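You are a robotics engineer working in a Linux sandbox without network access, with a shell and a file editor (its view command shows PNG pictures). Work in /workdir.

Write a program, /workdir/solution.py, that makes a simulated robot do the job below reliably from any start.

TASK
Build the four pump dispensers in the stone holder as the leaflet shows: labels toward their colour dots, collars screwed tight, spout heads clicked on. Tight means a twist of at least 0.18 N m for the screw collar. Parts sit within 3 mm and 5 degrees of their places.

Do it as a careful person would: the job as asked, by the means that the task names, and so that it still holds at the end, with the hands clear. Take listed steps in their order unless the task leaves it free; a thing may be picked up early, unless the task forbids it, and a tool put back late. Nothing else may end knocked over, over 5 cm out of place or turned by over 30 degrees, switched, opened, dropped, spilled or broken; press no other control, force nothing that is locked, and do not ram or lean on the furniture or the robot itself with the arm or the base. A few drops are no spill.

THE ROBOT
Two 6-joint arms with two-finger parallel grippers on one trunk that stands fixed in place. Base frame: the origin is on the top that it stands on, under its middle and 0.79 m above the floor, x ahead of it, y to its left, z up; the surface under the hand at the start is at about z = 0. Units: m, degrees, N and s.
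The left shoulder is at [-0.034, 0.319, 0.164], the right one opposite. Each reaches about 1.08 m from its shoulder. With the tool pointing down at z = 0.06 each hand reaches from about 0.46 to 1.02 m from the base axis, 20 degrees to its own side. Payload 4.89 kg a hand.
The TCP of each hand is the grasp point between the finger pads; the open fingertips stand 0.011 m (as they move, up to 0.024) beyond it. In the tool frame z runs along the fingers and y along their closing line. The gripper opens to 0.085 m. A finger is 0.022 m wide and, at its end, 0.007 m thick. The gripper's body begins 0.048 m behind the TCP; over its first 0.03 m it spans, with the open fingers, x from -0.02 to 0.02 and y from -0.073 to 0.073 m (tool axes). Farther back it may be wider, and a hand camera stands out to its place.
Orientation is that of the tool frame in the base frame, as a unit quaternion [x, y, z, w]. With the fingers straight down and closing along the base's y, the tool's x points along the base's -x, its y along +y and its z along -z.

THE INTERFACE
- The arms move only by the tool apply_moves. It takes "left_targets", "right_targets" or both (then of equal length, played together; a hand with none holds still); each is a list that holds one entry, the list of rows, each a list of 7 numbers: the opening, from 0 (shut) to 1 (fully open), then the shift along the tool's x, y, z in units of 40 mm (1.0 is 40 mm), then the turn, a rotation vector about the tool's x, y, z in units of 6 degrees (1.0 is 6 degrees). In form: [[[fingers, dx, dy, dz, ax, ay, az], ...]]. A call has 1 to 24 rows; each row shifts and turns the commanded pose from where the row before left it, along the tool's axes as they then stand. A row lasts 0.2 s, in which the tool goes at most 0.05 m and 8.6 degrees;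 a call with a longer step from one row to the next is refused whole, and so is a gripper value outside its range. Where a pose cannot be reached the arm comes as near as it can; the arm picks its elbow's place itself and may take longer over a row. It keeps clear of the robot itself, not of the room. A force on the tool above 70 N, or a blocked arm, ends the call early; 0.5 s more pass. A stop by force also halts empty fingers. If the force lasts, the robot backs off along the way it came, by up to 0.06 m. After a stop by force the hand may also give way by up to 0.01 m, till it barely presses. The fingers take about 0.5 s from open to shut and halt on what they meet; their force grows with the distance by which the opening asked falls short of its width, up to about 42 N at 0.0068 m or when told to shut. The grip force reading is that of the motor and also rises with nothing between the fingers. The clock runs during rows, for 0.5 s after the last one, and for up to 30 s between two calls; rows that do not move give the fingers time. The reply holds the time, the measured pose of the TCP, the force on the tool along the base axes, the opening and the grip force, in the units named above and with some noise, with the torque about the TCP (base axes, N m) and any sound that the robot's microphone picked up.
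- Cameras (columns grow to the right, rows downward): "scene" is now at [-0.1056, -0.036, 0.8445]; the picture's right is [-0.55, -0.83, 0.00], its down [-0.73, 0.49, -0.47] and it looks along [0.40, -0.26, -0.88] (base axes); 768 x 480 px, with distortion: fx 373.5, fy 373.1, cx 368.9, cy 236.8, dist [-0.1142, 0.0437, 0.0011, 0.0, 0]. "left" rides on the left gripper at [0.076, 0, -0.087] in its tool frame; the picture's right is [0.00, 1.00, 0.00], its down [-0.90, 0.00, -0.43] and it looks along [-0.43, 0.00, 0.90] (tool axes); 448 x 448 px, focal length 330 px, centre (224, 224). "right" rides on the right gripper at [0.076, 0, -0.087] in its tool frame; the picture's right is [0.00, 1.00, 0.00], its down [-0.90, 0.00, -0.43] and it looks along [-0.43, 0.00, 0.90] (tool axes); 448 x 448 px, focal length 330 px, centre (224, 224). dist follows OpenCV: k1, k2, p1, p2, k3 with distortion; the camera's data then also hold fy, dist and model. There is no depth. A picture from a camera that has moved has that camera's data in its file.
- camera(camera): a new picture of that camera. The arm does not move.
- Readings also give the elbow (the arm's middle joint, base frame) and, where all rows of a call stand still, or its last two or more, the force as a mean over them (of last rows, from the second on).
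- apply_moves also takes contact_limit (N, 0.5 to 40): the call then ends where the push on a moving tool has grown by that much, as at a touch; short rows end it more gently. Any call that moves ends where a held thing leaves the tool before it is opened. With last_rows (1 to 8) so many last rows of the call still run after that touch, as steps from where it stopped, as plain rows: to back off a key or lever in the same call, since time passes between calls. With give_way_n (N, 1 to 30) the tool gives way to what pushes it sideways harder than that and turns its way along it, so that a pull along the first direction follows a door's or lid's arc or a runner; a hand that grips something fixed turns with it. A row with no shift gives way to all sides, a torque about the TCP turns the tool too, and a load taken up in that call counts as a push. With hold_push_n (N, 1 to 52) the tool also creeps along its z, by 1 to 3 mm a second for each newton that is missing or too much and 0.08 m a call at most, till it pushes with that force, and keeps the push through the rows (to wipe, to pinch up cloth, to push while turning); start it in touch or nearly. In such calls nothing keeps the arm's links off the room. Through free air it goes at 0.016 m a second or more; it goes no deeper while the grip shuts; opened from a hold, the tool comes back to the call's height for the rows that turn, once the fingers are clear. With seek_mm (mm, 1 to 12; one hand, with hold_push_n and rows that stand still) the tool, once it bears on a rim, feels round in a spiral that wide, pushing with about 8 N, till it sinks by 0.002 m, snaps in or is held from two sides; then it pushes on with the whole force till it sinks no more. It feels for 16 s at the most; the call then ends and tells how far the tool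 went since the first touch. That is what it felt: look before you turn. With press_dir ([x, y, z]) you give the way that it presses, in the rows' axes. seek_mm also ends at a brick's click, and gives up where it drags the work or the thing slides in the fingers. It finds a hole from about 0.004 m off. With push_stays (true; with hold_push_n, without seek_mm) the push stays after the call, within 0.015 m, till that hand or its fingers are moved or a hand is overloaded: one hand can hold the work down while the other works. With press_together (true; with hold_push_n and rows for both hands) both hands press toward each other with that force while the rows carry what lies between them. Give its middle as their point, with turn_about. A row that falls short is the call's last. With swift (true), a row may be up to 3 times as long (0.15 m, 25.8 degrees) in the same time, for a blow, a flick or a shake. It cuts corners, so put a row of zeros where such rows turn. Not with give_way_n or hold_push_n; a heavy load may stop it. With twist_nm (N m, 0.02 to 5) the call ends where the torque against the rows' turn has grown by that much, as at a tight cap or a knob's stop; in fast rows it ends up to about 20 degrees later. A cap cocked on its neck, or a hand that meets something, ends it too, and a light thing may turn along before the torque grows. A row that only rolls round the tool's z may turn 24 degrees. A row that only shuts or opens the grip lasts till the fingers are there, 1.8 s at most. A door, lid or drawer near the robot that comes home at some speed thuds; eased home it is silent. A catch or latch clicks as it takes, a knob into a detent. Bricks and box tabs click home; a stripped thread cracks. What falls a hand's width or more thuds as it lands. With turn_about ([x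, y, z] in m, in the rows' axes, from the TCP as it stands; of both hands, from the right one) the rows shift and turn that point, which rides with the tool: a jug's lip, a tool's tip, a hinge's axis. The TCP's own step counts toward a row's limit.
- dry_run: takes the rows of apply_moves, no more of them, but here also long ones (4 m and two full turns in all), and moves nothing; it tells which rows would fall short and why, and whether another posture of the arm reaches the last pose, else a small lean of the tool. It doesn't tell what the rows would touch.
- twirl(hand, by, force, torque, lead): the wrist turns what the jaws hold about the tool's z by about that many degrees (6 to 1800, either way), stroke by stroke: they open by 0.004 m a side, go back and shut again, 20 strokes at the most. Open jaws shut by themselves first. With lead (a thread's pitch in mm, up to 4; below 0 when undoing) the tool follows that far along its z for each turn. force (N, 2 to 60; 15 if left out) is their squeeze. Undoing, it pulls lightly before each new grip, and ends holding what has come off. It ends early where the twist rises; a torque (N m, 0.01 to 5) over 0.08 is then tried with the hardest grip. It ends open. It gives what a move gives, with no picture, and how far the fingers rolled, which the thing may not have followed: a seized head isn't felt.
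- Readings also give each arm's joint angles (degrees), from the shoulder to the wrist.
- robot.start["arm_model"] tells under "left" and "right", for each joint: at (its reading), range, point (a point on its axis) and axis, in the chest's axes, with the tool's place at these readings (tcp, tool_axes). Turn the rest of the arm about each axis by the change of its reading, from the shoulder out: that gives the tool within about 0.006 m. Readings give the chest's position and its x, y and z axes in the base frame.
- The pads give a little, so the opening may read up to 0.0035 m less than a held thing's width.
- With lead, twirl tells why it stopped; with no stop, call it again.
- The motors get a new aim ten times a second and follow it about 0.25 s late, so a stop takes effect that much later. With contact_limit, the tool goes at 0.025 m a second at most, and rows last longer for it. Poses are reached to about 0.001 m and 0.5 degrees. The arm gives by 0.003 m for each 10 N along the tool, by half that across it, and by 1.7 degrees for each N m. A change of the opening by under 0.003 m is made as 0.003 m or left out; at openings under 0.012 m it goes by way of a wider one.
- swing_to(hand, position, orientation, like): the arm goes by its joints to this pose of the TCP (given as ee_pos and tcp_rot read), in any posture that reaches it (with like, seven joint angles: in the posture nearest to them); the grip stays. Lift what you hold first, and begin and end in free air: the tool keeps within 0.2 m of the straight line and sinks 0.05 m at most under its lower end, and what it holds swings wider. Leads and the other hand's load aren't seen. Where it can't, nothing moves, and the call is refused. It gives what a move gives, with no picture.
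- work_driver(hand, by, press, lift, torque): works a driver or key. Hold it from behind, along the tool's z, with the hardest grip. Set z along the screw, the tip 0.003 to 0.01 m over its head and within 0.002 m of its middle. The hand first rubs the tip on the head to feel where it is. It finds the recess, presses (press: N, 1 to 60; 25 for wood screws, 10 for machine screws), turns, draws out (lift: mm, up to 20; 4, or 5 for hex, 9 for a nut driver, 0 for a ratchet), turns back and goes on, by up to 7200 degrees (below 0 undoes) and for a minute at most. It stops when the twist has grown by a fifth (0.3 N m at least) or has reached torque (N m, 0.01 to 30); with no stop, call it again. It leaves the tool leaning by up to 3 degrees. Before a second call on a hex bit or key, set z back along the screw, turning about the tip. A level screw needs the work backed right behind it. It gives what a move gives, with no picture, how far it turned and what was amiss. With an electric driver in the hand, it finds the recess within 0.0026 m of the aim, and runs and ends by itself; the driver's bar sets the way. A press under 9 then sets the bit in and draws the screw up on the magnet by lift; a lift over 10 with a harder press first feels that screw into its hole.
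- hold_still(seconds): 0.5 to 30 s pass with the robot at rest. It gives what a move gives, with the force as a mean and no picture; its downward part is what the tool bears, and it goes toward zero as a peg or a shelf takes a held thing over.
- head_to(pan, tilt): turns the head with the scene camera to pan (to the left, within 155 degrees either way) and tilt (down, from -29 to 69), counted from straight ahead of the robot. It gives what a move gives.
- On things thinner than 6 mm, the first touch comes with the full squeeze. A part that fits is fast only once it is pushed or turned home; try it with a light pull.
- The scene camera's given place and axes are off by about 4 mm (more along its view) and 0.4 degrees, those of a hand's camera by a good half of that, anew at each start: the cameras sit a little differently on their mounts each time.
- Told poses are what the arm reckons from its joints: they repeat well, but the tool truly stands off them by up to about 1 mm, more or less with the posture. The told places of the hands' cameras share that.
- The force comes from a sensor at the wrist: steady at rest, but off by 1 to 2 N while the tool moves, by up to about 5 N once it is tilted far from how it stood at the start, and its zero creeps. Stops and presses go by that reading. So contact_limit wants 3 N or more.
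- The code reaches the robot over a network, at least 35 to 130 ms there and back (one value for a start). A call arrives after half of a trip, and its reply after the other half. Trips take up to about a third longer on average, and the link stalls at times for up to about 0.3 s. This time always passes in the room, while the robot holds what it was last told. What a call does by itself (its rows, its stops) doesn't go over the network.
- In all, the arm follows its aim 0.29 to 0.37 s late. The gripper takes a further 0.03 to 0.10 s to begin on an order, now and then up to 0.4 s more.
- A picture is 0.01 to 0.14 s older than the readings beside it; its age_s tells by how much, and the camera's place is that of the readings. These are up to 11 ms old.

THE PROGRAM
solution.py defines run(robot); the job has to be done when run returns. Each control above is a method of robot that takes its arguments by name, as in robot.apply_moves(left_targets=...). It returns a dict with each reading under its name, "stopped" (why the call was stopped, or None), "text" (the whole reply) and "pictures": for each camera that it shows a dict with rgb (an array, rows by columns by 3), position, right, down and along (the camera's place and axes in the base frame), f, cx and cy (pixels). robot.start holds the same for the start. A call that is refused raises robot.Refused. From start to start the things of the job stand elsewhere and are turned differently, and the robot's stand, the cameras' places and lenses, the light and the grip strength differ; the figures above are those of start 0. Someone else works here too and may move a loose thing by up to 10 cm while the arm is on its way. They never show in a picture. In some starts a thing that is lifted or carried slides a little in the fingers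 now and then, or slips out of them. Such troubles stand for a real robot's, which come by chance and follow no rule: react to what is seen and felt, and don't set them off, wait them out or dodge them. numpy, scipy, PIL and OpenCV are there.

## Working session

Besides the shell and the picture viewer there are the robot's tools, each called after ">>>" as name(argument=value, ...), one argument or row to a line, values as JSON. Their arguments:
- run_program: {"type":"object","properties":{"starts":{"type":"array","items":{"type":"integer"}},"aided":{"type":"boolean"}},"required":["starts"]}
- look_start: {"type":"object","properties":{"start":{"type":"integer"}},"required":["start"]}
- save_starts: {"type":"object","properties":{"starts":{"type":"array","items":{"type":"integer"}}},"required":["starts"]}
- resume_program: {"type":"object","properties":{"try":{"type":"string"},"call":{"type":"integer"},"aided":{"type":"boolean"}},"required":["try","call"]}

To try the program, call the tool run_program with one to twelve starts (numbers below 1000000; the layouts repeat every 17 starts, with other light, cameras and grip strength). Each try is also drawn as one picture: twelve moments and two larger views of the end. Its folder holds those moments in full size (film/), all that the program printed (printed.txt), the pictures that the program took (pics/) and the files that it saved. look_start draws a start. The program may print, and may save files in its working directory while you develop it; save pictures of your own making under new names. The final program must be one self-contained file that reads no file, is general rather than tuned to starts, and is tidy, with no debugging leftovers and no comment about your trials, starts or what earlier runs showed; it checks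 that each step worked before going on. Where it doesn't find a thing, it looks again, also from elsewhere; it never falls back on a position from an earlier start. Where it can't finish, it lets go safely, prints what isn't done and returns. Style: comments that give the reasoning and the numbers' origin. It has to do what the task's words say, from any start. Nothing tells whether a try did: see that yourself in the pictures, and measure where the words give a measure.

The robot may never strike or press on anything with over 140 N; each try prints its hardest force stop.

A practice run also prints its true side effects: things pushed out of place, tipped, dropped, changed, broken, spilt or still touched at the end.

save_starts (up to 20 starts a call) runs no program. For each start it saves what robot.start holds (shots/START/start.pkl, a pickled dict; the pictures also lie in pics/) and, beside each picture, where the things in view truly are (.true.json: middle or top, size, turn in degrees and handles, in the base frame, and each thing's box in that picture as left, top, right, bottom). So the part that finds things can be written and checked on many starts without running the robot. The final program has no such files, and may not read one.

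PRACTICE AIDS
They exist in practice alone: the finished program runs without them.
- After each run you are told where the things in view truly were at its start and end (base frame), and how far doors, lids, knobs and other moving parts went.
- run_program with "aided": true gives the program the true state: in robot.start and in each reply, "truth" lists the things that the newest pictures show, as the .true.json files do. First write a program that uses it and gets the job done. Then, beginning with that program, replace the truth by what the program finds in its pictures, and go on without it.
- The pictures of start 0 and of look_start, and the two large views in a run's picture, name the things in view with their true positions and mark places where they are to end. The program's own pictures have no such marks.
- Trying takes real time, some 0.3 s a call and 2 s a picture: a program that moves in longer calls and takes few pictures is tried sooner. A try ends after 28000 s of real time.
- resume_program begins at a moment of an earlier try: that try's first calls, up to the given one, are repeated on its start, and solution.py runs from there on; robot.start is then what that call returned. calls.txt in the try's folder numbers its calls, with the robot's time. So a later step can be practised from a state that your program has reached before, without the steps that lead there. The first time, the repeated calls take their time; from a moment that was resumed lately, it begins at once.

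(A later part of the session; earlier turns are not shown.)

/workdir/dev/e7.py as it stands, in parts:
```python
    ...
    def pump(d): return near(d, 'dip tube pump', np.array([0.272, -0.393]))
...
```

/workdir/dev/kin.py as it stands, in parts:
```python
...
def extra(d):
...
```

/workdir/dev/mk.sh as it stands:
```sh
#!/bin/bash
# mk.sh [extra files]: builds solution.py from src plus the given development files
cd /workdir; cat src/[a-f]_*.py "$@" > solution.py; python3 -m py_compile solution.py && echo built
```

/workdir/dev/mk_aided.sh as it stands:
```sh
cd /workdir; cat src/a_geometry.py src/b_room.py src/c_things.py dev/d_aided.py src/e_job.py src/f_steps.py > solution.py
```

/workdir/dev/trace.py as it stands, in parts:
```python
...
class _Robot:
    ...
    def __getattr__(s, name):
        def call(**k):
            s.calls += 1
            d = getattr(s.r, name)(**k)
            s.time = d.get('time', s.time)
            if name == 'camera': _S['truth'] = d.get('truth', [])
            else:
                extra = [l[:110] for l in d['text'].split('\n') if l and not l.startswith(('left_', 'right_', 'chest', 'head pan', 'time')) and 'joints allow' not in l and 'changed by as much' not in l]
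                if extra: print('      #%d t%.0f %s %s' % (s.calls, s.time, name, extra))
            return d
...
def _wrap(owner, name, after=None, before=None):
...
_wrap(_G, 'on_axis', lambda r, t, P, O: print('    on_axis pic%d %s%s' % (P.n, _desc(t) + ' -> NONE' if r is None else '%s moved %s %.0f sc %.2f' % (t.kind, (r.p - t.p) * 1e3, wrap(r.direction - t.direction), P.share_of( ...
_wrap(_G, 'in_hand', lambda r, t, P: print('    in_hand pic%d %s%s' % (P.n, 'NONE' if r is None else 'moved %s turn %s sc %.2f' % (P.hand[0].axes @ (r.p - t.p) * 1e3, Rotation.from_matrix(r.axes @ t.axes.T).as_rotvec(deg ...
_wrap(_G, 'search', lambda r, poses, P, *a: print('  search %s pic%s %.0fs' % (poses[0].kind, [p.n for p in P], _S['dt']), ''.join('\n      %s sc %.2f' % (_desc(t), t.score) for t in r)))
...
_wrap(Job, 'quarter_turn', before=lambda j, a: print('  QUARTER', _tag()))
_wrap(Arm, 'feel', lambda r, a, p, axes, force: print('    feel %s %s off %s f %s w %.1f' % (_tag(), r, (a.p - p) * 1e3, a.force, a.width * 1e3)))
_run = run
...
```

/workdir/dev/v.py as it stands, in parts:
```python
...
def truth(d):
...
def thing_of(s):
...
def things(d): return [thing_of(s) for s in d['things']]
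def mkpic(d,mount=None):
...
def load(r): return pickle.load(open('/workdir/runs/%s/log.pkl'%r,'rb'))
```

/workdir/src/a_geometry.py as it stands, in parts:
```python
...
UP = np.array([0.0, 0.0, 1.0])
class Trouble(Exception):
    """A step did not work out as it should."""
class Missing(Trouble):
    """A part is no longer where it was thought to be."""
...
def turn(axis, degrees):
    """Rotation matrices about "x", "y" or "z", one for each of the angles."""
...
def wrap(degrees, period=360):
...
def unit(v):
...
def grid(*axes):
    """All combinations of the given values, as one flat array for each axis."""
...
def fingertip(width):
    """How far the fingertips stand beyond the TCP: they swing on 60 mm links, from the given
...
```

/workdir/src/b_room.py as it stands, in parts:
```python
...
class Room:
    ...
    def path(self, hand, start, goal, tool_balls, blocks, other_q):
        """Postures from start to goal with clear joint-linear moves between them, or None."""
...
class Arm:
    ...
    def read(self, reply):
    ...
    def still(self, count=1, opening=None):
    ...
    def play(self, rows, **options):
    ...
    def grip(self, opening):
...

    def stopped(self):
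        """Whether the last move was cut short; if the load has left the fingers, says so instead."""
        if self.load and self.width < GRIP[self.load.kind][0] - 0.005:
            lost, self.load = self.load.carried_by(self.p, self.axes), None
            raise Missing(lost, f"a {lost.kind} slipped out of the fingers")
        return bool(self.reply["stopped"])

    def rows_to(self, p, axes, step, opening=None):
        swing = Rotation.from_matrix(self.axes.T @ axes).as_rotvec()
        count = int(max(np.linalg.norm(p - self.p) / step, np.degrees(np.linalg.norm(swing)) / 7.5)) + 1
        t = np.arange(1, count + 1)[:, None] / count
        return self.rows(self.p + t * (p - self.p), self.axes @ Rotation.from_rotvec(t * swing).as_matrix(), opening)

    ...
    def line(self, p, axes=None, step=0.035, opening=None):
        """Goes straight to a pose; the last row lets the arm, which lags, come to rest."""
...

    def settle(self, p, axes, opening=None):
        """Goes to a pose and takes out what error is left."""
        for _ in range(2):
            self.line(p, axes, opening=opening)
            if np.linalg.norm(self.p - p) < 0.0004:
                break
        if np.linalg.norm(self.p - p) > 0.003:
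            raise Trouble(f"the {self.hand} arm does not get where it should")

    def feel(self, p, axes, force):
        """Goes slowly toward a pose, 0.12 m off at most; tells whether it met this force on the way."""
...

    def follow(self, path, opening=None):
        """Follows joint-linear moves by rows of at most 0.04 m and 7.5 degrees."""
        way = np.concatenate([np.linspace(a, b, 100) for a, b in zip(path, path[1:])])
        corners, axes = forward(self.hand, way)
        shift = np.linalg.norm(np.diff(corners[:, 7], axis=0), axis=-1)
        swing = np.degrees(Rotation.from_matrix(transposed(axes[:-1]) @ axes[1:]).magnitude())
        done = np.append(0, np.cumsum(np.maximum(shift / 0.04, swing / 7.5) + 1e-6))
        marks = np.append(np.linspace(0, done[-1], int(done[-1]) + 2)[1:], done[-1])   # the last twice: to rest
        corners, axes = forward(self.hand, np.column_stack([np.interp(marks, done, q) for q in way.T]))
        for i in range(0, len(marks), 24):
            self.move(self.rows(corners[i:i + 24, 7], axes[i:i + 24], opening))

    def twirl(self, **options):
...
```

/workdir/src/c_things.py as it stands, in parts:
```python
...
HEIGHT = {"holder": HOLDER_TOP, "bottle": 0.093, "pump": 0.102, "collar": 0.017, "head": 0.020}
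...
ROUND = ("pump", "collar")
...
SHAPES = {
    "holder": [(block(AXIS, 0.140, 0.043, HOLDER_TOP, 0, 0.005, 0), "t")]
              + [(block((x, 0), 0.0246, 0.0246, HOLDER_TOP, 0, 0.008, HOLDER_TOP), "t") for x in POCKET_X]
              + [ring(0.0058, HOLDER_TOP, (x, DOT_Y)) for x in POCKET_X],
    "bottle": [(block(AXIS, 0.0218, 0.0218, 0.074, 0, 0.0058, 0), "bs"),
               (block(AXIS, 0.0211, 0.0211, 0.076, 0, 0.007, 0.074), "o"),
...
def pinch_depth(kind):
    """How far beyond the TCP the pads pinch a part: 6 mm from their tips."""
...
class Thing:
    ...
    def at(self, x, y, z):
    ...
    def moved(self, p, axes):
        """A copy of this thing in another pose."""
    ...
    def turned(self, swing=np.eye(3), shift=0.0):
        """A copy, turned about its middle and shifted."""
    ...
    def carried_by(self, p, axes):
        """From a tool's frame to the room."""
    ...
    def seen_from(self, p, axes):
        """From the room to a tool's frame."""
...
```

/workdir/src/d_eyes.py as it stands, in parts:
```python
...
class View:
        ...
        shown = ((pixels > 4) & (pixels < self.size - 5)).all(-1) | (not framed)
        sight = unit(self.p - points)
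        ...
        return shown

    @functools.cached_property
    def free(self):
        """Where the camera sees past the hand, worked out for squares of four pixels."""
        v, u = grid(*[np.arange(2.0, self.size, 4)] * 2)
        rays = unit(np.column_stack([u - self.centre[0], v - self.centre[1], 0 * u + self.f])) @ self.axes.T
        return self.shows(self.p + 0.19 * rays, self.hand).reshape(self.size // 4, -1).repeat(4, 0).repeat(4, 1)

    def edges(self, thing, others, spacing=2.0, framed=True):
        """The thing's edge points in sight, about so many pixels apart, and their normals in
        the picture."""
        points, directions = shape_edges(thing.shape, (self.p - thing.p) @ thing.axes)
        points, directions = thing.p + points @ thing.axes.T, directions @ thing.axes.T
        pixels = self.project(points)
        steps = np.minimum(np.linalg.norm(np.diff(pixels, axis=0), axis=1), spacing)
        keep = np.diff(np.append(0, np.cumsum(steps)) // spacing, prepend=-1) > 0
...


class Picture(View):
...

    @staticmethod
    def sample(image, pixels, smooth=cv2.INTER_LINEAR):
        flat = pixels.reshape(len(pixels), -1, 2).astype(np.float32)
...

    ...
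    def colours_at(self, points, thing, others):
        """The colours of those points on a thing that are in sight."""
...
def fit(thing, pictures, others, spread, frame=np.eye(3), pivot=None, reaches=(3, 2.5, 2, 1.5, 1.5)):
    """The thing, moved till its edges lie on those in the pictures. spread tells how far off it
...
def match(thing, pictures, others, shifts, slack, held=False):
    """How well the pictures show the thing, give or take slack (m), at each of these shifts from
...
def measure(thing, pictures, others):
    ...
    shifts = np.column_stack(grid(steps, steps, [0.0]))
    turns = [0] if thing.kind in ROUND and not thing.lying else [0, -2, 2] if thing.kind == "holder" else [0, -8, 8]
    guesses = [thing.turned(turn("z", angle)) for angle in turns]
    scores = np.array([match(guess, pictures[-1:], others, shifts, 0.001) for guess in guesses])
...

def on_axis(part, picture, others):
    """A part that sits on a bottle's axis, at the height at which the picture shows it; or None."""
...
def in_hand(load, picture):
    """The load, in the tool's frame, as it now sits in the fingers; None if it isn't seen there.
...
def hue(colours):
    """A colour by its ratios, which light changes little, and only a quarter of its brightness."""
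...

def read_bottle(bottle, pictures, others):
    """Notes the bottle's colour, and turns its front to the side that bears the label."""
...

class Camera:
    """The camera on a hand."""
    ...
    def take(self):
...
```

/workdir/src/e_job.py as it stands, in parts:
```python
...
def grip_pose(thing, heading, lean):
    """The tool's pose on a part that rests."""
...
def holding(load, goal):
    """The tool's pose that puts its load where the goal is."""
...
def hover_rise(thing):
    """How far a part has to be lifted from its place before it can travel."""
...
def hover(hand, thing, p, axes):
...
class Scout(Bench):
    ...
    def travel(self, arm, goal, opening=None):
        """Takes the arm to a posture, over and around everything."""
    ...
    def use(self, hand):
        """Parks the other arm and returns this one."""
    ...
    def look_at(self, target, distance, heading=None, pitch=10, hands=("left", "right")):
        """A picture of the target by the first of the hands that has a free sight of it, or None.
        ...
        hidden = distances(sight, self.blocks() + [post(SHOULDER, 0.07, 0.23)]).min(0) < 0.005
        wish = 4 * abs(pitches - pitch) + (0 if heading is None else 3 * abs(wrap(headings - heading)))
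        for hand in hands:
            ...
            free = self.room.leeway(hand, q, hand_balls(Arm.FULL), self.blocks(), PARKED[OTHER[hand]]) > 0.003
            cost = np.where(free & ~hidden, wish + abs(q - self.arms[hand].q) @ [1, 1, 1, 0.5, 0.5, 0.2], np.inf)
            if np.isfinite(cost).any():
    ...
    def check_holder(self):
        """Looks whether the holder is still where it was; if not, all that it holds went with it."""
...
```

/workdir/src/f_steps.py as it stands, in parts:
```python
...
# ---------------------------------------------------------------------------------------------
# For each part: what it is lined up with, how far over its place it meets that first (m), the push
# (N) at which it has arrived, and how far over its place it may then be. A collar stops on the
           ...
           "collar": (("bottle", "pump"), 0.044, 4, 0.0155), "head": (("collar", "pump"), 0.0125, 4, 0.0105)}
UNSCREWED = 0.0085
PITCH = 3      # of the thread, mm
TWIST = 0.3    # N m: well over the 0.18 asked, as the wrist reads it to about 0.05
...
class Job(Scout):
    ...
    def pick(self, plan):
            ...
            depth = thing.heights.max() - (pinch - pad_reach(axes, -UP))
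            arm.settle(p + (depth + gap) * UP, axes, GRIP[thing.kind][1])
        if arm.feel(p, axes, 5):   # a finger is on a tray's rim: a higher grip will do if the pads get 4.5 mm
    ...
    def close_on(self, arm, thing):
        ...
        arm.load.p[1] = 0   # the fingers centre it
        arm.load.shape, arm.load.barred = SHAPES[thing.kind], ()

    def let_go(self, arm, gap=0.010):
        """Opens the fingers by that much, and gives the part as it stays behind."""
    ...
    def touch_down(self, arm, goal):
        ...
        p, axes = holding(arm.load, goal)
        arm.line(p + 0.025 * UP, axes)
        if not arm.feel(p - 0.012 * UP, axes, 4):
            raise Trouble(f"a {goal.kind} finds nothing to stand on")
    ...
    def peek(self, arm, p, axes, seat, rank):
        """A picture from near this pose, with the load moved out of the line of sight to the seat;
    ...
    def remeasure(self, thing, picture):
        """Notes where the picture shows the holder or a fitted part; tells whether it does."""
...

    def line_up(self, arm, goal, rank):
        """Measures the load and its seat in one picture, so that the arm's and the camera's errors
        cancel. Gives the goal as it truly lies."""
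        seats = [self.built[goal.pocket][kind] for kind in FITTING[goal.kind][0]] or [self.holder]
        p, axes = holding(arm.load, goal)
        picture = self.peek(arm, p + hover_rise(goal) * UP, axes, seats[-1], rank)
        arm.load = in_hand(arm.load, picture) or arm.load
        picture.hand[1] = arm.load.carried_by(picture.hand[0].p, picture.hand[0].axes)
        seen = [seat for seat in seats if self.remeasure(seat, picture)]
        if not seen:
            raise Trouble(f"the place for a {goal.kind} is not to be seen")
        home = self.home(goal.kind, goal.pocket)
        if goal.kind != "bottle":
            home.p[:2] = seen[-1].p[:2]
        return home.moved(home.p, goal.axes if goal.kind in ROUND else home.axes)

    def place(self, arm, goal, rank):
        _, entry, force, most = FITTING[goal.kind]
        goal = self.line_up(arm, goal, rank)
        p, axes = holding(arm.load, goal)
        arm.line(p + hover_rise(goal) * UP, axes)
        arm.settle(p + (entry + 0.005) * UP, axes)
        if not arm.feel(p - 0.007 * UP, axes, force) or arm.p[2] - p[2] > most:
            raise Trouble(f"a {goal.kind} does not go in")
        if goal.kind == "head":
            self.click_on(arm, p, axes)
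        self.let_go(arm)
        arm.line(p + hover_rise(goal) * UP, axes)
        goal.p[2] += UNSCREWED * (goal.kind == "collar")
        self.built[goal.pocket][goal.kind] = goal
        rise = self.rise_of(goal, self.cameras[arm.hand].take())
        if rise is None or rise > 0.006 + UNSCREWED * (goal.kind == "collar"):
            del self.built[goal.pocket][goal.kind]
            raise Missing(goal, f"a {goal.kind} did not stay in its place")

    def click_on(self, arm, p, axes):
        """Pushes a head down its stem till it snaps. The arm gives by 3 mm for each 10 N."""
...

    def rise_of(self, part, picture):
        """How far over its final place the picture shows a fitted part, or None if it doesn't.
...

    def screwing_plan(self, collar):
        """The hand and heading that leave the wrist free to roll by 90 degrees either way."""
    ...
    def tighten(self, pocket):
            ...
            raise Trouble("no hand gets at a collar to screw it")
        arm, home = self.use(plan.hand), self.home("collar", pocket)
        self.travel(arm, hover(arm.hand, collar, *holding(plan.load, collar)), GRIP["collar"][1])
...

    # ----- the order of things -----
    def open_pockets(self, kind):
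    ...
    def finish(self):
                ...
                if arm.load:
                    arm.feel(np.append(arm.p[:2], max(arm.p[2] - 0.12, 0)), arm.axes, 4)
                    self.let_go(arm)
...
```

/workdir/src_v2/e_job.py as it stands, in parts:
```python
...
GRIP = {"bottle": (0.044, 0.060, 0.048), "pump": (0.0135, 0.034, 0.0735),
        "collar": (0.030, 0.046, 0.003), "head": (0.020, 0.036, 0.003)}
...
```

```bash
cd /workdir; rm -rf src_v3; cp -r src src_v3; python3 - <<'E'
import re
def sub(f,a,b):
    s=open(f).read(); assert s.count(a)==1,(f,a,s.count(a)); open(f,'w').write(s.replace(a,b))
def between(f,a,b,new):
    s=open(f).read(); i=s.index(a); j=s.index(b,i); open(f,'w').write(s[:i]+new+s[j:])
D='src/d_eyes.py'
between(D,'    @functools.cached_property\n    def tones','    @staticmethod\n    def sample','''    @functools.cached_property
    def bench(self):
        """How bright the bench is, which fills most of the picture."""
        return np.median(self.rgb.max(-1)[self.free])

    @functools.cached_property
    def tones(self):
        """Where the picture is dark and where it is pale."""
        smooth = cv2.blur(self.rgb, (3, 3))
        most, least = smooth.max(-1), smooth.min(-1)
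        return {"dark": minimum_filter(most, 5) < 0.65 * self.bench,
                "pale": maximum_filter((least > 0.6 * self.bench) & (least > 0.65 * most), 5)}

''')
sub(D,'''    turns = [0] if thing.kind in ROUND and not thing.lying else [0, -2, 2] if thing.kind == "holder" else [0, -8, 8]
''','''    turns = [0] if fitted or (thing.kind in ROUND and not thing.lying) else [0, -2, 2] if thing.kind == "holder" else [0, -8, 8]
''')
between(D,'def on_axis','def hue','''def in_hand(load, picture, carried):
    """The load, in the tool's frame, as it sits in the fingers; None if it isn't seen there. From
    one side, lower and farther off look much alike. So its place along the pads is measured while
    it still stands on its floor; once carried, it is taken to slide down or to turn between them."""
    tool = picture.hand[0]
    thing, bare = load.carried_by(tool.p, tool.axes), copy.copy(picture)
    bare.hand = [tool]
    pads, along = tool.p + pinch_depth(load.kind) * tool.axes[:, 2], np.cross(tool.axes[:, 1], UP)
    spread = ([0.0004, 0.001, 0.002] if carried else [0.002, 0.001, 0.0003]) + [0.7, 1.5, 2 * (load.kind not in ROUND)]
    fitted = lambda guess: fit(guess, [bare], [], spread, np.column_stack([along, np.cross(UP, along), UP]), pads)
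    seen = fitted(thing)
    if carried:
        x, y, down = grid(np.arange(-0.003, 0.0031, 0.001), [-0.001, 0, 0.001], np.arange(-0.006, 0.03, 0.001))
        shifts, guesses = np.outer(x, along) + np.outer(y, tool.axes[:, 1]) - np.outer(down, UP), []
        for angle in np.arange(-24, 25, 3):
            swing = Rotation.from_rotvec(angle * tool.axes[:, 1], degrees=True).as_matrix()
            guess = thing.moved(pads + swing @ (thing.p - pads), swing @ thing.axes)
            scores = match(guess, [bare], [], shifts, 0.0006, held=True) - 0.004 * abs(angle) - 40 * np.hypot(x, y)
            guesses.append((scores.max(), guess.turned(shift=shifts[scores.argmax()])))
        for _, guess in sorted(guesses, key=lambda guess: -guess[0])[:3]:
            other = fitted(guess)
            if other and (not seen or other.score > seen.score + 0.08):
                seen = other
    return seen.seen_from(tool.p, tool.axes) if seen and seen.score > 0.35 else None


''')
between(D,'def read_bottle','class Camera','''def label_on(side, picture, others):
    """How clearly the picture shows white paper on a bottle's front: a label gives over 1.5, bare
    plastic under 1.25 in light or shade. NaN if that side is not in sight."""
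    patch = lambda *heights: side.p + np.column_stack(grid(np.linspace(-0.012, 0.012, 7), [-0.022], heights)) @ side.axes.T
    label, above, below = (picture.colours_at(points, side, others) for points in
                           (patch(*np.linspace(0.036, 0.060, 9)), patch(0.070, 0.072), patch(0.021, 0.024)))
    if unit(picture.p - side.at(0, -0.022, 0.05)) @ -side.axes[:, 1] < 0.25 or len(label) < 30 or len(above) < 6:
        return np.nan
    paper = np.percentile(label, 70, axis=0) + 8   # between the lines of print
    plastic = np.max([np.median(strip, 0) + 8 for strip in (above, below) if len(strip) >= 6], 0)
    return min((paper / plastic).max(), 2) * paper.min() / picture.bench


def read_bottle(bottle, pictures, others):
    """Notes the bottle's colour, and turns its front to the side that bears the label."""
    sides = [bottle.moved(bottle.p, bottle.axes @ turn("z", 90 * k)) for k in range(4)]
    shoulder = np.column_stack(grid(np.linspace(-0.014, 0.014, 7), [-0.015, -0.017], [0.0762]))
    body = np.vstack([picture.colours_at(side.p + shoulder @ side.axes.T, side, others) for side in sides for picture in pictures])
    labels = np.ma.median(np.ma.masked_invalid([[label_on(side, picture, others) for side in sides] for picture in pictures]), 0).filled(0)
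    if len(body) > 10 and labels.max() > 1.4 and labels.max() > 1.3 * np.sort(labels)[-2]:
        bottle.axes, bottle.colour, bottle.faced = sides[labels.argmax()].axes, hue(body), True


''')
B='src/b_room.py'
between(B,'    def stopped(self):','    def rows_to','''    def stopped(self):
        """Whether the last move was cut short; if the load has left the fingers, says so instead."""
        stop = bool(self.reply["stopped"])
        # Fingers that have begun to close may yet have it by a thinner part; a pump's stem is 8 mm.
        if self.load and self.width < GRIP[self.load.kind][0] - 0.003 and self.grip(0) < 0.004:
            lost, self.load = self.load.carried_by(self.p, self.axes), None
            raise Missing(lost, f"a {lost.kind} slipped out of the fingers")
        return stop

''')
between(B,'    def settle(self','    def follow','''    def feel(self, p, axes, force, opening=None):
        """Goes slowly toward a pose; tells whether it met this force on the way."""
        step = max(0.005, np.linalg.norm(p - self.p) / 22)
        self.play(self.rows_to(p, axes, step, opening) + self.still(1, opening), contact_limit=force)
        return self.stopped()

    def approach(self, p, axes, opening=None):
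        """Goes down among things to a pose, ready to stop at a touch, and takes out what error is left."""
        if self.feel(p, axes, 8, opening):
            raise Trouble(f"the {self.hand} hand met something on its way down")
        if np.linalg.norm(self.p - p) > 0.003:
            raise Trouble(f"the {self.hand} arm does not get where it should")
        if np.linalg.norm(self.p - p) > 0.0004:
            self.line(p, axes)

''')
E_='src/e_job.py'
sub(E_,'''        wish = 4 * abs(pitches - pitch) + (0 if heading is None else 3 * abs(wrap(headings - heading)))''','''        wish = 1000 * hidden + 4 * abs(pitches - pitch) + (0 if heading is None else 3 * abs(wrap(headings - heading)))''')
sub(E_,'np.where(free & ~hidden, wish','np.where(free & (hidden == hidden.min()), wish')
sub(E_,'1000 * hidden + ','')
F='src/f_steps.py'
between(F,'# For each part: what','UNSCREWED =','''# For each part: how far over its place it first meets what it goes onto (m), the push (N) at which
# it has arrived, and how far over its place it may then be. A collar stops on the thread 8.5 mm
# up, or at 14 mm on the pump's flange, from where it drops when let go. A head stops 8.5 mm up
# before it clicks; at 12.5 mm it has missed the stem.
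FITTING = {"bottle": (0.022, 8, 0.004), "pump": (0.070, 5, 0.003), "collar": (0.044, 4, 0.0155), "head": (0.0125, 4, 0.0105)}
''')
sub(F,'arm.settle(p + (depth + gap) * UP, axes, GRIP[thing.kind][1])','arm.approach(p + (depth + gap) * UP, axes, GRIP[thing.kind][1])')
sub(F,'''        arm.load.shape, arm.load.barred = SHAPES[thing.kind], ()
''','''        arm.load.shape, arm.load.barred = SHAPES[thing.kind], ()
        arm.load = in_hand(arm.load, self.cameras[arm.hand].take(), False) or arm.load
''')
sub(F,'''        arm.line(p + 0.025 * UP, axes)
        if not arm.feel(p - 0.012 * UP, axes, 4):''','''        arm.line(np.append(p[:2], arm.p[2]), axes)
        if not arm.feel(np.append(p[:2], arm.p[2] - arm.load.carried_by(arm.p, axes).floor - 0.012), axes, 4):''')
between(F,'    def line_up','    def click_on','''    def line_up(self, arm, goal, rank):
        """Measures the load and its seat in one picture, so that the arm's and the camera's errors
        cancel. Gives the goal as it truly lies."""
        parts = self.built[goal.pocket]
        seat = parts.get("pump") or parts.get("bottle") or self.holder
        p, axes = holding(arm.load, goal)
        picture = self.peek(arm, p + hover_rise(goal) * UP, axes, seat, rank)
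        arm.load = in_hand(arm.load, picture, True) or arm.load
        picture.hand[1] = arm.load.carried_by(picture.hand[0].p, picture.hand[0].axes)
        if not self.remeasure(seat, picture):
            raise Trouble(f"the place for a {goal.kind} is not to be seen")
        home = self.home(goal.kind, goal.pocket)
        if parts:
            home.p[:2] = seat.p[:2]
        return home.moved(home.p, goal.axes if goal.kind in ROUND else home.axes)

    def place(self, arm, goal, rank):
        entry, force, most = FITTING[goal.kind]
        goal = self.line_up(arm, goal, rank)
        p, axes = holding(arm.load, goal)
        arm.line(p + hover_rise(goal) * UP, axes)
        arm.approach(p + (entry + 0.005) * UP, axes)
        if not arm.feel(p - 0.007 * UP, axes, force) or arm.p[2] - p[2] > most:
            raise Trouble(f"a {goal.kind} does not go in")
        if goal.kind == "head":
            self.click_on(arm, p, axes)
        self.let_go(arm)
        goal.p[2] += UNSCREWED * (goal.kind == "collar")
        self.built[goal.pocket][goal.kind] = goal
        arm.line(p + hover_rise(goal) * UP, axes)
        if not self.sight(goal):
            del self.built[goal.pocket][goal.kind]
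            raise Missing(goal, f"a {goal.kind} did not stay in its place")

''')
between(F,'    def rise_of','    def screwing_plan','''    def sight(self, part):
        """Whether a fitted part is to be seen in its place, from where the hand is or from the sides."""
        pictures = (self.look_at(part.middle + 0.03 * UP, 0.22, self.holder.yaw + side, 20) for side in (90, -90))
        return self.remeasure(part, self.cameras[self.hand].take()) or any(p and self.remeasure(part, p) for p in pictures)

''')
between(F,'        arm, home = self.use(plan.hand), self.home("collar", pocket)','    # ----- the order of things','''        arm, home, pump = self.use(plan.hand), self.home("collar", pocket), self.built[pocket]["pump"]
        self.travel(arm, hover(arm.hand, collar, *holding(plan.load, collar)), GRIP["collar"][1])
        if not self.remeasure(pump, self.cameras[arm.hand].take()):
            self.check_holder()
            raise Trouble("a bottle is not to be seen where it was")
        collar.p[:2] = pump.p[:2]
        p, axes = grip_pose(collar, plan.heading, 0.0)
        arm.approach(p, axes)
        # The fingers follow the thread down: three turns, and one to spare so that the twist ends it.
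        lowest, resists = p[2] - (collar.p[2] - home.p[2]) - PITCH / 1000, False
        for _ in range(3):   # a twirl gives up after about a minute
            if not resists and arm.p[2] > lowest + 0.0003:
                arm.twirl(by=360 * 1000 * (arm.p[2] - lowest) / PITCH, force=15, torque=TWIST, lead=PITCH)
                resists = "rose to the torque" in arm.reply["text"]
        collar.p[2] = self.gauge(arm, collar, axes)
        self.tight[pocket] = resists and collar.p[2] < home.p[2] + 0.0025
        if resists and not self.tight[pocket]:   # cocked on its thread: off with it, for a new start
            arm.grip(GRIP["collar"][1])
            arm.approach(*grip_pose(collar, plan.heading, 0.0))
            arm.twirl(by=-360 * 1000 * max(home.p[2] + UNSCREWED - collar.p[2], 0.001) / PITCH, force=30, lead=-PITCH)
            arm.grip(GRIP["collar"][1])
            collar.p[2] = home.p[2] + UNSCREWED
        arm.line(np.append(arm.p[:2], p[2] + hover_rise(collar)))
        if not self.tight[pocket]:
            raise Trouble("a collar is not screwed home yet")

    def gauge(self, arm, collar, axes):
        """The height of a collar's foot, from a touch on its top to both sides of the pump's boss."""
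        opening = 0.021
        p = collar.p + (HEIGHT["collar"] + fingertip(opening)) * UP
        arm.line(p + 0.008 * UP, axes)
        arm.grip(opening)
        if not arm.feel(p - (UNSCREWED + 0.006) * UP, axes, 4):
            raise Trouble("a collar is not to be felt on its bottle")
        height = collar.p[2] + arm.p[2] - p[2]
        arm.line(arm.p + 0.005 * UP, axes)
        return height

''')
sub(F,'arm.feel(np.append(arm.p[:2], max(arm.p[2] - 0.12, 0)), arm.axes, 4)','arm.feel(np.append(arm.p[:2], 0), arm.axes, 4)')
T='dev/trace.py'
s=open(T).read()
s=re.sub(r"_wrap\(_G, 'on_axis'.*\n","",s); s=re.sub(r"_wrap\(Job, 'rise_of'.*\n","_wrap(Job, 'gauge', lambda r, j, a, c, ax: print('    gauge rise %.1f' % ((r - j.home('collar', c.pocket).p[2]) * 1e3)))\n",s)
s=s.replace("lambda r, t, P: print('    in_hand","lambda r, t, P, c: print('    in_hand").replace("lambda r, a, p, axes, force: print('    feel %s","lambda r, a, p, axes, force, o=None: print('    feel %s")
s=s.replace("and 'joints allow' not in l","and 'joints allow' not in l and 'stops so far' not in l")
s=s.replace("                if extra: print","                if d.get('stopped') and 'contact' not in str(d['stopped']) and 'touch' not in str(d['stopped']): extra.append(str(d['stopped'])[:150])\n                if extra: print")
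open(T,'w').write(s)
E
grep -n "settle(" src/*.py; dev/mk.sh dev/trace.py; grep -n -A8 "def touch_down" src/f_steps.py
```

```text
built
68:    def touch_down(self, arm, goal):
69-        """Lowers the load till it stands; it may hang lower in the fingers than it was taken."""
70-        p, axes = holding(arm.load, goal)
71-        arm.line(np.append(p[:2], arm.p[2]), axes)
72-        if not arm.feel(np.append(p[:2], arm.p[2] - arm.load.carried_by(arm.p, axes).floor - 0.012), axes, 4):
73-            raise Trouble(f"a {goal.kind} finds nothing to stand on")
74-
75-    def set_down(self, arm, goal, turning=False):
76-        self.travel(arm, hover(arm.hand, goal, *holding(arm.load, goal)))
```

```bash
cd /workdir; export OMP_NUM_THREADS=1 OPENBLAS_NUM_THREADS=1; cat > tmp/t_inhand.py <<'E'
import sys; sys.path.insert(0,'/workdir/dev')
from v import *
for r in sys.argv[1:]:
  L=load(r)
  for n,d in enumerate(L):
    if d['tag']!='peek' or (r=='020_start0' and n>44): continue
    p=mkpic(d); ld=thing_of(d['load']); tool=p.hand[0]
    ref=in_hand(ld,p,False); w=ref.carried_by(tool.p,tool.axes)
    pads=tool.p+pinch_depth(ld.kind)*tool.axes[:,2]
    out=[]; t0=time.time()
    for dz,a in ((0,0),(1.5,0),(3,0),(6,0),(12,0),(0,4),(0,-8),(5,10)):
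        S=Rotation.from_rotvec(a*tool.axes[:,1],degrees=True).as_matrix()
        pr=w.moved(pads+S@(w.p-pads)+dz*1e-3*UP,S@w.axes).seen_from(tool.p,tool.axes)
        s=in_hand(pr,p,True)
        if s is None: out.append('   NONE   '); continue
        s=s.carried_by(tool.p,tool.axes); e=(s.p-w.p)*1e3
        out.append('%4.1f %5.1f'%(np.hypot(*e[:2]),e[2]))
    print(r,n,'%-6s lean %2.0f sc %.2f'%(ld.kind,np.degrees(np.arccos(-tool.axes[2,2])),ref.score),' | '.join(out),'%.1fs'%((time.time()-t0)/8))
E
python3 tmp/t_inhand.py 020_start0 & python3 tmp/t_inhand.py 020_start3; wait
```

```text
020_start0 9 bottle lean  0 sc 0.81  0.0   0.0 |  0.0   0.0 |  0.0   0.0 |  0.0   0.0 |  0.0   0.0 |  0.0  -0.0 |  0.0  -0.0 |  0.1   0.1 1.6s
020_start0 13 bottle lean  1 sc 0.80  0.0   0.0 |  0.0   0.0 |  0.0   0.0 |  0.0   0.0 |  0.0   0.0 |  0.0   0.0 |  0.0   0.0 |  0.0  -0.0 1.8s
020_start0 17 bottle lean  0 sc 0.76  0.0  -0.0 |  0.1  -0.1 |  0.0  -0.0 |  0.0  -0.0 |  0.0  -0.0 |  0.0  -0.1 |  0.0  -0.1 |  0.0  -0.1 1.2s
020_start0 21 bottle lean 15 sc 0.55  0.3   0.1 |  0.3  -0.2 |  0.3   0.0 |  0.3   0.0 |  0.3   0.0 |  0.5   0.5 |  0.5   0.5 |  0.1   0.3 1.9s
020_start0 25 pump   lean  0 sc 0.79  0.0  -0.0 |  0.0   0.1 |  0.0   0.0 |  0.0   0.0 |  0.0   0.0 |  0.1  -0.1 |  0.0   0.0 |  0.2   1.1 1.2s
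020_start0 29 pump   lean  0 sc 0.75  0.0   0.1 |  0.0   0.2 |  0.0   0.2 |  0.0   0.2 |  0.0   0.2 |  0.1  -0.0 |  0.1   0.1 |  0.3   1.1 0.8s
020_start0 33 pump   lean 15 sc 0.73  0.1  -0.4 |  0.0  -0.1 |  0.6   1.6 |  1.2   4.0 |  0.0  -0.2 |  0.0  -0.0 |  0.1  -0.1 |  0.1   1.2 1.0s
020_start0 44 pump   lean 25 sc 0.71  0.3  -0.1 |  0.2   0.3 |  0.2   0.7 |  0.3  -0.3 |  0.3  -0.3 |  0.2  -0.2 |  0.2  -0.2 |  0.5   2.1 1.4s
020_start3 9 bottle lean  0 sc 0.80  0.0  -0.1 |  0.0  -0.1 |  0.0  -0.1 |  0.0  -0.1 |  0.0  -0.1 |  0.0  -0.1 |  0.0  -0.1 |  0.0  -0.2 1.4s
020_start3 13 bottle lean  0 sc 0.80  0.0  -0.1 |  0.0  -0.1 |  0.0  -0.1 |  0.0  -0.1 |  0.0  -0.1 |  0.0  -0.1 |  0.0  -0.1 |  0.1   0.0 1.8s
020_start3 17 bottle lean  0 sc 0.70  0.0  -0.0 |  0.0  -0.0 |  0.0  -0.0 |  0.0  -0.0 |  0.0  -0.0 |  0.1  -0.0 |  0.1  -0.0 |  0.1  -0.1 1.2s
020_start3 21 bottle lean  1 sc 0.83  0.0  -0.2 |  0.0  -0.2 |  0.0  -0.2 |  0.0  -0.2 |  0.0  -0.2 |  0.0  -0.2 |  0.0  -0.2 |  0.0  -0.2 1.9s
020_start3 25 pump   lean  0 sc 0.84  0.3  -0.5 |  0.3  -0.4 |  0.3  -0.4 |  0.3  -0.4 |  0.3  -0.4 |  0.1  -0.6 |  0.5  -0.4 |  0.5   1.7 1.0s
020_start3 29 pump   lean  1 sc 0.87  0.0  -0.0 |  0.0   0.1 |  0.0  -0.0 |  0.0  -0.0 |  0.0  -0.0 |  0.1  -0.1 |  0.1   0.1 |  0.2   0.8 1.0s
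020_start3 33 pump   lean  0 sc 0.87  0.0  -0.1 |  0.0   0.0 |  0.0  -0.0 |  0.0  -0.1 |  0.0  -0.1 |  0.1  -0.2 |  0.1  -0.0 |  0.0   1.0 1.1s
020_start3 37 pump   lean 25 sc 0.75  0.3   0.0 |  0.3   0.4 |  0.4   0.8 |  1.5   2.6 |  0.2  -0.2 |  0.3  -0.4 |  0.3  -0.4 |  0.4   1.3 1.1s
020_start3 41 collar lean  1 sc 0.87  0.3   0.3 |  0.3   0.3 |  0.3   0.3 |  0.3   0.3 |  0.3   0.3 |  0.4   0.4 |  0.3   0.3 |  0.6   0.7 1.3s
020_start3 45 collar lean  0 sc 0.93  0.1  -0.1 |  0.1  -0.1 |  0.0  -0.0 |  0.1  -0.1 |  0.1  -0.1 |  0.0  -0.1 |  0.4  -0.2 |  0.2   0.1 1.2s
020_start3 49 collar lean  0 sc 0.84  0.0  -0.0 |  0.0   0.0 |  0.0   0.0 |  0.0  -0.0 |  0.0  -0.0 |  0.1   0.0 |  0.0  -0.0 |  0.4   0.5 1.2s
020_start3 53 collar lean  0 sc 0.93  0.3   0.4 |  0.3   0.4 |  0.3   0.4 |  0.3   0.4 |  0.3   0.4 |  0.4   0.5 |  0.1   0.2 |  0.6   0.6 1.1s
020_start3 75 head   lean  0 sc 0.84  0.3   0.1 |  0.2   0.2 |  0.3   0.1 |  0.3   0.1 |  0.3   0.1 |  0.5  -0.2 |  0.4   0.1 |  0.6   0.9 1.0s
020_start3 79 head   lean  1 sc 0.81  0.1  -0.2 |  0.1  -0.1 |  0.0  -0.3 |  0.1  -0.2 |  0.1  -0.2 |  0.6  -0.4 |  0.0  -0.2 |  0.7   0.3 1.2s
020_start3 83 head   lean  0 sc 0.85  0.1  -0.2 |  0.0  -0.1 |  0.0  -0.3 |  0.1  -0.2 |  0.1  -0.2 |  0.0  -0.1 |  0.3  -0.2 |  0.8   0.4 0.9s
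020_start3 87 head   lean 15 sc 0.85  0.1  -0.5 |  0.0  -0.1 |  0.1   0.3 |  0.0  -0.2 |  0.0  -0.2 |  0.7  -0.8 |  1.5   1.4 |  1.8  -1.4 0.9s
```

```bash
cd /workdir; export OMP_NUM_THREADS=1 OPENBLAS_NUM_THREADS=1; cat > tmp/a.py <<'E'
import sys; sys.path.insert(0,'/workdir/dev')
from v import *
for r in ('019_start7','019_start14','020_start0','020_start3'):
  L=load(r); P=[mkpic(d) for d in L[:5]]
  T=things(L[5]); TT=truth(L[0])+truth(L[1])
  for b in [t for t in T if t.kind=='bottle']:
    O=[t for t in T if t is not b]; b.faced=False
    sides=[b.moved(b.p,b.axes@turn('z',90*k)) for k in range(4)]
    M=np.array([[label_on(s,p,O) for s in sides] for p in P[:3]])
    read_bottle(b,P,O); t=min(TT,key=lambda t:np.linalg.norm(t.p-b.p))
    print(r,b.faced,round(wrap(b.yaw-t.yaw)),M.tolist().__repr__()[:0],np.round(M,1).tolist())
E
python3 tmp/a.py
```

```text
019_start7 True 0  [[2.5, nan, nan, nan], [2.2, nan, nan, nan], [2.3, 0.5, nan, nan]]
019_start7 True 0  [[3.1, nan, nan, 0.3], [2.7, nan, nan, nan], [2.8, 0.4, nan, nan]]
019_start7 True 2  [[2.0, nan, nan, nan], [1.9, nan, nan, nan], [1.9, 0.2, nan, nan]]
019_start7 True 0  [[2.2, nan, nan, 0.3], [1.9, nan, nan, nan], [2.0, 0.3, nan, nan]]
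019_start14 True 1  [[2.6, nan, nan, 0.7], [2.3, nan, nan, nan], [2.3, 0.6, nan, nan]]
019_start14 True 0  [[2.2, nan, nan, 0.2], [1.9, nan, nan, nan], [1.8, nan, nan, nan]]
019_start14 True 1  [[nan, nan, nan, 0.3], [2.8, nan, nan, nan], [2.9, nan, nan, nan]]
020_start0 True 0  [[nan, nan, nan, 3.3], [nan, nan, nan, 3.1], [0.4, nan, nan, nan]]
020_start0 True 0  [[4.1, nan, nan, 0.6], [3.7, nan, nan, nan], [nan, 0.7, nan, nan]]
020_start0 True 0  [[2.0, nan, nan, nan], [1.6, nan, nan, nan], [1.9, 0.3, nan, nan]]
020_start0 True 0  [[3.9, nan, nan, 0.4], [3.7, nan, nan, nan], [3.9, 0.5, nan, nan]]
020_start3 True 1  [[2.6, nan, nan, nan], [2.2, 0.5, nan, nan], [nan, nan, nan, nan]]
020_start3 True 1  [[3.1, nan, nan, nan], [2.9, nan, nan, nan], [nan, 0.3, nan, nan]]
020_start3 True 1  [[2.2, nan, nan, nan], [1.9, nan, nan, nan], [2.3, 0.2, nan, nan]]
020_start3 True 1  [[1.9, nan, nan, nan], [1.9, 0.3, nan, nan], [nan, nan, nan, nan]]
```

>>> run_program(
  starts=[0,13],
  aided=true,
)

```text
start 0: the program ran to its end; ended at 1236 s after 388 calls; force stops 0; side effects: none; picture: runs/021_start0/film.png
truly, at the start (base frame, m): stone holder middle [0.336, -0.214, 0.016], turned -12.0 degrees; square bottle middle [0.43, -0.005, 0.053], turned -88.0 degrees; square bottle middle [0.35, 0.07, 0.053], turned -88.0 degrees; square bottle middle [0.427, 0.073, 0.053], turned -88.0 degrees; square bottle middle [0.316, -0.009, 0.053], turned -108.0 degrees; dip tube pump middle [0.206, -0.493, 0.06], turned -90.0 degrees; dip tube pump middle [0.272, -0.493, 0.06], turned -90.0 degrees; dip tube pump middle [0.338, -0.493, 0.06], turned -90.0 degrees; dip tube pump middle [0.404, -0.493, 0.06], turned -90.0 degrees; screw collar middle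 [0.242, -0.429, 0.015], turned -5.0 degrees; spout head middle [0.291, 0.115, 0.01], turned -20.0 degrees; screw collar middle [0.142, -0.527, 0.009], turned -29.0 degrees; spout head middle [0.209, -0.102, 0.01], turned -140.0 degrees; screw collar middle [0.301, -0.449, 0.015], turned -78.0 degrees; spout head middle [0.197, 0.066, 0.016], turned 157.0 degrees; screw collar middle [0.404, -0.435, 0.015], turned -90.0 degrees
truly, at the end (base frame, m): stone holder middle [0.336, -0.214, 0.016], turned -12.0 degrees; square bottle middle [0.237, -0.193, 0.057], turned -12.0 degrees; square bottle middle [0.303, -0.207, 0.057], turned -11.0 degrees; square bottle middle [0.37, -0.221, 0.057], turned -12.0 degrees; square bottle middle [0.436, -0.236, 0.057], turned -12.0 degrees; screw collar middle [0.37, -0.221, 0.099], turned -45.0 degrees; spout head middle [0.434, -0.245, 0.133], turned -12.0 degrees; screw collar middle [0.237, -0.193, 0.099], turned 32.0 degrees; spout head middle [0.234, -0.203, 0.133], turned -12.0 degrees; screw collar middle [0.303, -0.207, 0.099], turned -144.0 degrees; spout head middle [0.368, -0.23, 0.133], turned -12.0 degrees; screw collar middle [0.436, -0.236, 0.099], turned -6.0 degrees; spout head middle [0.3, -0.217, 0.133], turned -13.0 degrees; spray bottle middle [0.6, 0.5, 0.135], turned -75.0 degrees; face cloth middle [0.341, 0.409, 0.003], its own corners [[0.178, 0.559, 0.004], [0.191, 0.257, 0.004], [0.495, 0.265, 0.003], [0.481, 0.567, 0.006]], 100% lying open; nail brush middle [0.4, 0.17, 0.017], turned -20.0 degrees
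] f [0.  0.4 1. ] w 36.4
    in_hand pic83 moved [-0.2  0.1 -0.1] turn [ 0.3  0.5 -1.3] sc 0.74 ERR [-0.6  0.7 -0.1] 0
    in_hand pic84 moved [-0.1 -0.  -0.2] turn [-0.   0.7  0. ] sc 0.85 (no truth)
    measure pic[84] pump moved [ 0.8 -0.3  0. ] 0 sc 0.86 ERR [ 0.4  1.1 -0. ]
    feel #358 t1177 False off [-0.  -0.4 -0. ] f [-0.1 -0.1  1.1] w 20.0
      #359 t1179 apply_moves ["stopped in row 4 (right hand): the force on the tool changed by as much as was asked; the commanded pose now lies on the row's line, as far along as t"]
    feel #359 t1179 True off [ 0.1 -0.4 15.9] f [-0.2 -0.3 -0.6] w 20.0
      #360 t1180 apply_moves ['heard: snap', "stopped in row 5 (right hand): the force on the tool changed by as much as was asked; the commanded pose now lies on the row's line, as far along as t"]
    feel #360 t1180 True off [0.1 0.2 8.4] f [0.3 0.2 2.9] w 20.0
    measure pic[85] head moved [-0.3  0.1  0. ] -0 sc 0.88 (no truth)
PICK #363 t1183 right head [ 216.5 -109.5    0.4] y-140 heading 130 lean 0 cost 3 -> 0 head [ 236.2 -192.2  122.5] y-12 cpu 249 real 1680
    measure pic[86] head moved [-1.2  0.6 -0.4] 0 sc 0.89 ERR [-0.2  0.7  0. ] 0
    feel #366 t1196 False off [-0.4  0.5 -0.4] f [0.1 0.  1.5] w 36.4
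    measure pic[86, 87] head moved [-0.  -0.3 -0. ] -1 sc 0.87 ERR [-0.1  0.4  0. ] -0
    feel #369 t1200 False off [-0.5  0.4  0.3] f [-0.2  0.   0.8] w 36.4
    feel #371 t1203 False off [ 0.2 -0.1  0. ] f [0.  0.1 1.2] w 36.4
    in_hand pic88 moved [ 0.1 -0.2 -0.1] turn [-0.1  0.6 -0.6] sc 0.81 ERR [-0.1  0.   0. ] 0 truetilt 1
    in_hand pic89 moved [-0.1 -0.  -0.2] turn [-0.2  0.6  0.2] sc 0.85 ERR [ 0.4  1.  -0.1] 0 truetilt 1
    measure pic[89] pump moved [-0.6 -0.9  0. ] 0 sc 0.94 ERR [-0.5  1.4 -0. ]
    feel #378 t1217 False off [ 0.1 -0.   0.5] f [ 0.1 -0.4  0.7] w 20.0
      #380 t1220 apply_moves ["stopped in row 5 (right hand): the force on the tool changed by as much as was asked; the commanded pose now lies on the row's line, as far along as t"]
    feel #380 t1220 True off [ 0.3 -0.3 15.7] f [0.4 0.6 0.2] w 20.0
      #381 t1221 apply_moves ['heard: snap', "stopped in row 5 (right hand): the force on the tool changed by as much as was asked; the commanded pose now lies on the row's line, as far along as t"]
    feel #381 t1221 True off [0.2 0.1 8. ] f [-0.3  0.   2.7] w 20.0
    measure pic[90] head moved [0.1 0.  0. ] 0 sc 0.88 ERR [ 0.5  0.6 -0.5] -0 truetilt 1
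All four dispensers are built.
END #388 t1236 cpu 256 real 1729

start 13: the program ran to its end; ended at 1587 s after 552 calls; force stops 0; side effects: none; picture: runs/021_start13/film.png
truly, at the start (base frame, m): stone holder middle [0.304, -0.186, 0.016], turned -153.0 degrees; square bottle middle [0.42, 0.029, 0.053], turned -90.0 degrees; square bottle middle [0.343, 0.107, 0.053], turned -90.0 degrees; square bottle middle [0.42, 0.107, 0.053], turned -90.0 degrees; square bottle middle [0.343, 0.029, 0.053], turned -90.0 degrees; dip tube pump middle [0.338, -0.443, 0.06], turned -90.0 degrees; dip tube pump middle [0.404, -0.443, 0.06], turned -90.0 degrees; spout head middle [0.238, 0.094, 0.016], turned -3.0 degrees; spout head middle [0.259, 0.02, 0.016], turned 8.0 degrees; screw collar middle [0.385, -0.526, 0.009], turned -27.0 degrees; spout head middle [0.209, 0.174, 0.01], turned 137.0 degrees; screw collar middle [0.34, -0.373, 0.015], turned -81.0 degrees; spout head middle [0.192, 0.04, 0.016], turned -66.0 degrees; flip lid middle [0.535, 0.052, 0.179], turned to -0.0 degrees (shut 0.0, open 150.0); bottle cap middle [0.561, -0.074, 0.15], turned -87.0 degrees; bottle cap middle [0.559, -0.193, 0.185], turned -88.0 degrees
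truly, at the end (base frame, m): stone holder middle [0.304, -0.186, 0.016], turned -153.0 degrees; square bottle middle [0.395, -0.141, 0.057], turned -153.0 degrees; square bottle middle [0.335, -0.171, 0.057], turned -155.0 degrees; square bottle middle [0.274, -0.202, 0.057], turned -154.0 degrees; square bottle middle [0.213, -0.233, 0.057], turned -154.0 degrees; dip tube pump middle [0.212, -0.233, 0.084], turned -86.0 degrees; dip tube pump middle [0.274, -0.201, 0.084], turned -44.0 degrees; screw collar middle [0.213, -0.233, 0.099], turned -164.0 degrees; spout head middle [0.269, -0.192, 0.133], turned -153.0 degrees; screw collar middle [0.274, -0.202, 0.099], turned -138.0 degrees; spout head middle [0.21, -0.223, 0.132], turned -167.0 degrees; screw collar middle [0.395, -0.141, 0.099], turned 29.0 degrees; spout head middle [0.33, -0.163, 0.133], turned -154.0 degrees; screw collar middle [0.335, -0.171, 0.099], turned -37.0 degrees; spout head middle [0.39, -0.133, 0.133], turned -153.0 degrees; spray bottle trigger middle [0.591, 0.585, 0.225], turned to -0.0 degrees (shut 0.0, open 20.0)
truly, parts that move: flip lid turns from 0 (shut) to 150 (open) degrees: -0 at the start, -0 to -0 on the way, -0 at the end; wipes lid turns from 0 (shut) to 172 (open) degrees: 163.2 at the start, 163.2 to 163.2 on the way, 163.2 at the end; spray bottle trigger turns from 0 (shut) to 20 (open) degrees: -0 at the start, -0 to -0 on the way, -0 at the end
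0.5 -1.7] sc 0.81 ERR [ 0.2  0.2 -0.9] 0 truetilt 1
    in_hand pic114 moved [ 0.   0.1 -0. ] turn [-0.3  0.3 -0.1] sc 0.83 ERR [ 0.  -0.6 -0.6] 0 truetilt 1
    measure pic[114] pump moved [ 0.1 -0.7  0. ] 0 sc 0.94 ERR [-0.  -0.2 -0. ]
    feel #522 t1520 False off [ 0.3 -0.7 -0. ] f [-0.1  0.6  1.8] w 19.9
      #524 t1522 apply_moves ["stopped in row 4 (left hand): the force on the tool changed by as much as was asked; the commanded pose now lies on the row's line, as far along as th"]
    feel #524 t1522 True off [-0.2  0.6 15.6] f [-0.5  0.2 -0.1] w 19.9
      #525 t1524 apply_moves ['heard: snap', "stopped in row 5 (left hand): the force on the tool changed by as much as was asked; the commanded pose now lies on the row's line, as far along as th"]
    feel #525 t1524 True off [ 0.2 -0.6  7.7] f [0.1 0.2 2.8] w 19.9
    measure pic[115] head moved [-0.3  0.4  0. ] 0 sc 0.77 ERR [ 0.1  0.1 -0.5] 0 truetilt 1
PICK #528 t1526 left head [258.4  30.4   5.7] y8 heading 278 lean 0 cost 4 -> 3 head [ 213.3 -232.4  122.5] y-153 cpu 326 real 2075
    measure pic[116] head moved [-0.8  0.2  0.3] -0 sc 0.94 ERR [-0.   0.7  0. ] -0
    feel #531 t1544 False off [ 0.6 -0.4 -0.3] f [-0.7  0.6  1.3] w 35.9
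    measure pic[116, 117] head moved [ 0.3 -0.7  0. ] -0 sc 0.85 ERR [ 0.3 -0.   0. ] -0
    feel #534 t1552 False off [ 0.7 -0.1  0.6] f [-0.2  1.1  1.7] w 35.9
    feel #536 t1555 False off [-0.1  0.1  0.5] f [-0.2  1.   1.3] w 35.9
    in_hand pic118 moved [ 0.   0.2 -0.1] turn [-0.1  0.8  0.2] sc 0.80 ERR [ 0.1  0.3 -1. ] 0 truetilt 1
    in_hand pic119 moved [ 0.1 -0.2  0.2] turn [-0.1 -0.4 -1.8] sc 0.55 ERR [-1.9 -1.  -0.9] 14 truetilt 2
    measure pic[119] pump moved [-1.8  0.8  0. ] 0 sc 0.95 ERR [-0.2 -0.5 -0. ]
    feel #543 t1572 False off [0.1 0.3 0.3] f [-0.1  0.8  1. ] w 19.6
      #545 t1574 apply_moves ["stopped in row 4 (left hand): the force on the tool changed by as much as was asked; the commanded pose now lies on the row's line, as far along as th"]
    feel #545 t1574 True off [ 0.4 -0.4 15.2] f [-0.4  0.8  0.2] w 19.6
      #546 t1576 apply_moves ['heard: snap', "stopped in row 5 (left hand): the force on the tool changed by as much as was asked; the commanded pose now lies on the row's line, as far along as th"]
    feel #546 t1576 True off [-0.1 -0.4  7.7] f [-0.5  0.6  1.5] w 19.6
    measure pic[120] head moved [ 0.2 -0.2  0. ] 1 sc 0.56 ERR [-2.7 -0.8  0.5] 15 truetilt 1
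All four dispensers are built.
END #552 t1586 cpu 344 real 2139
```

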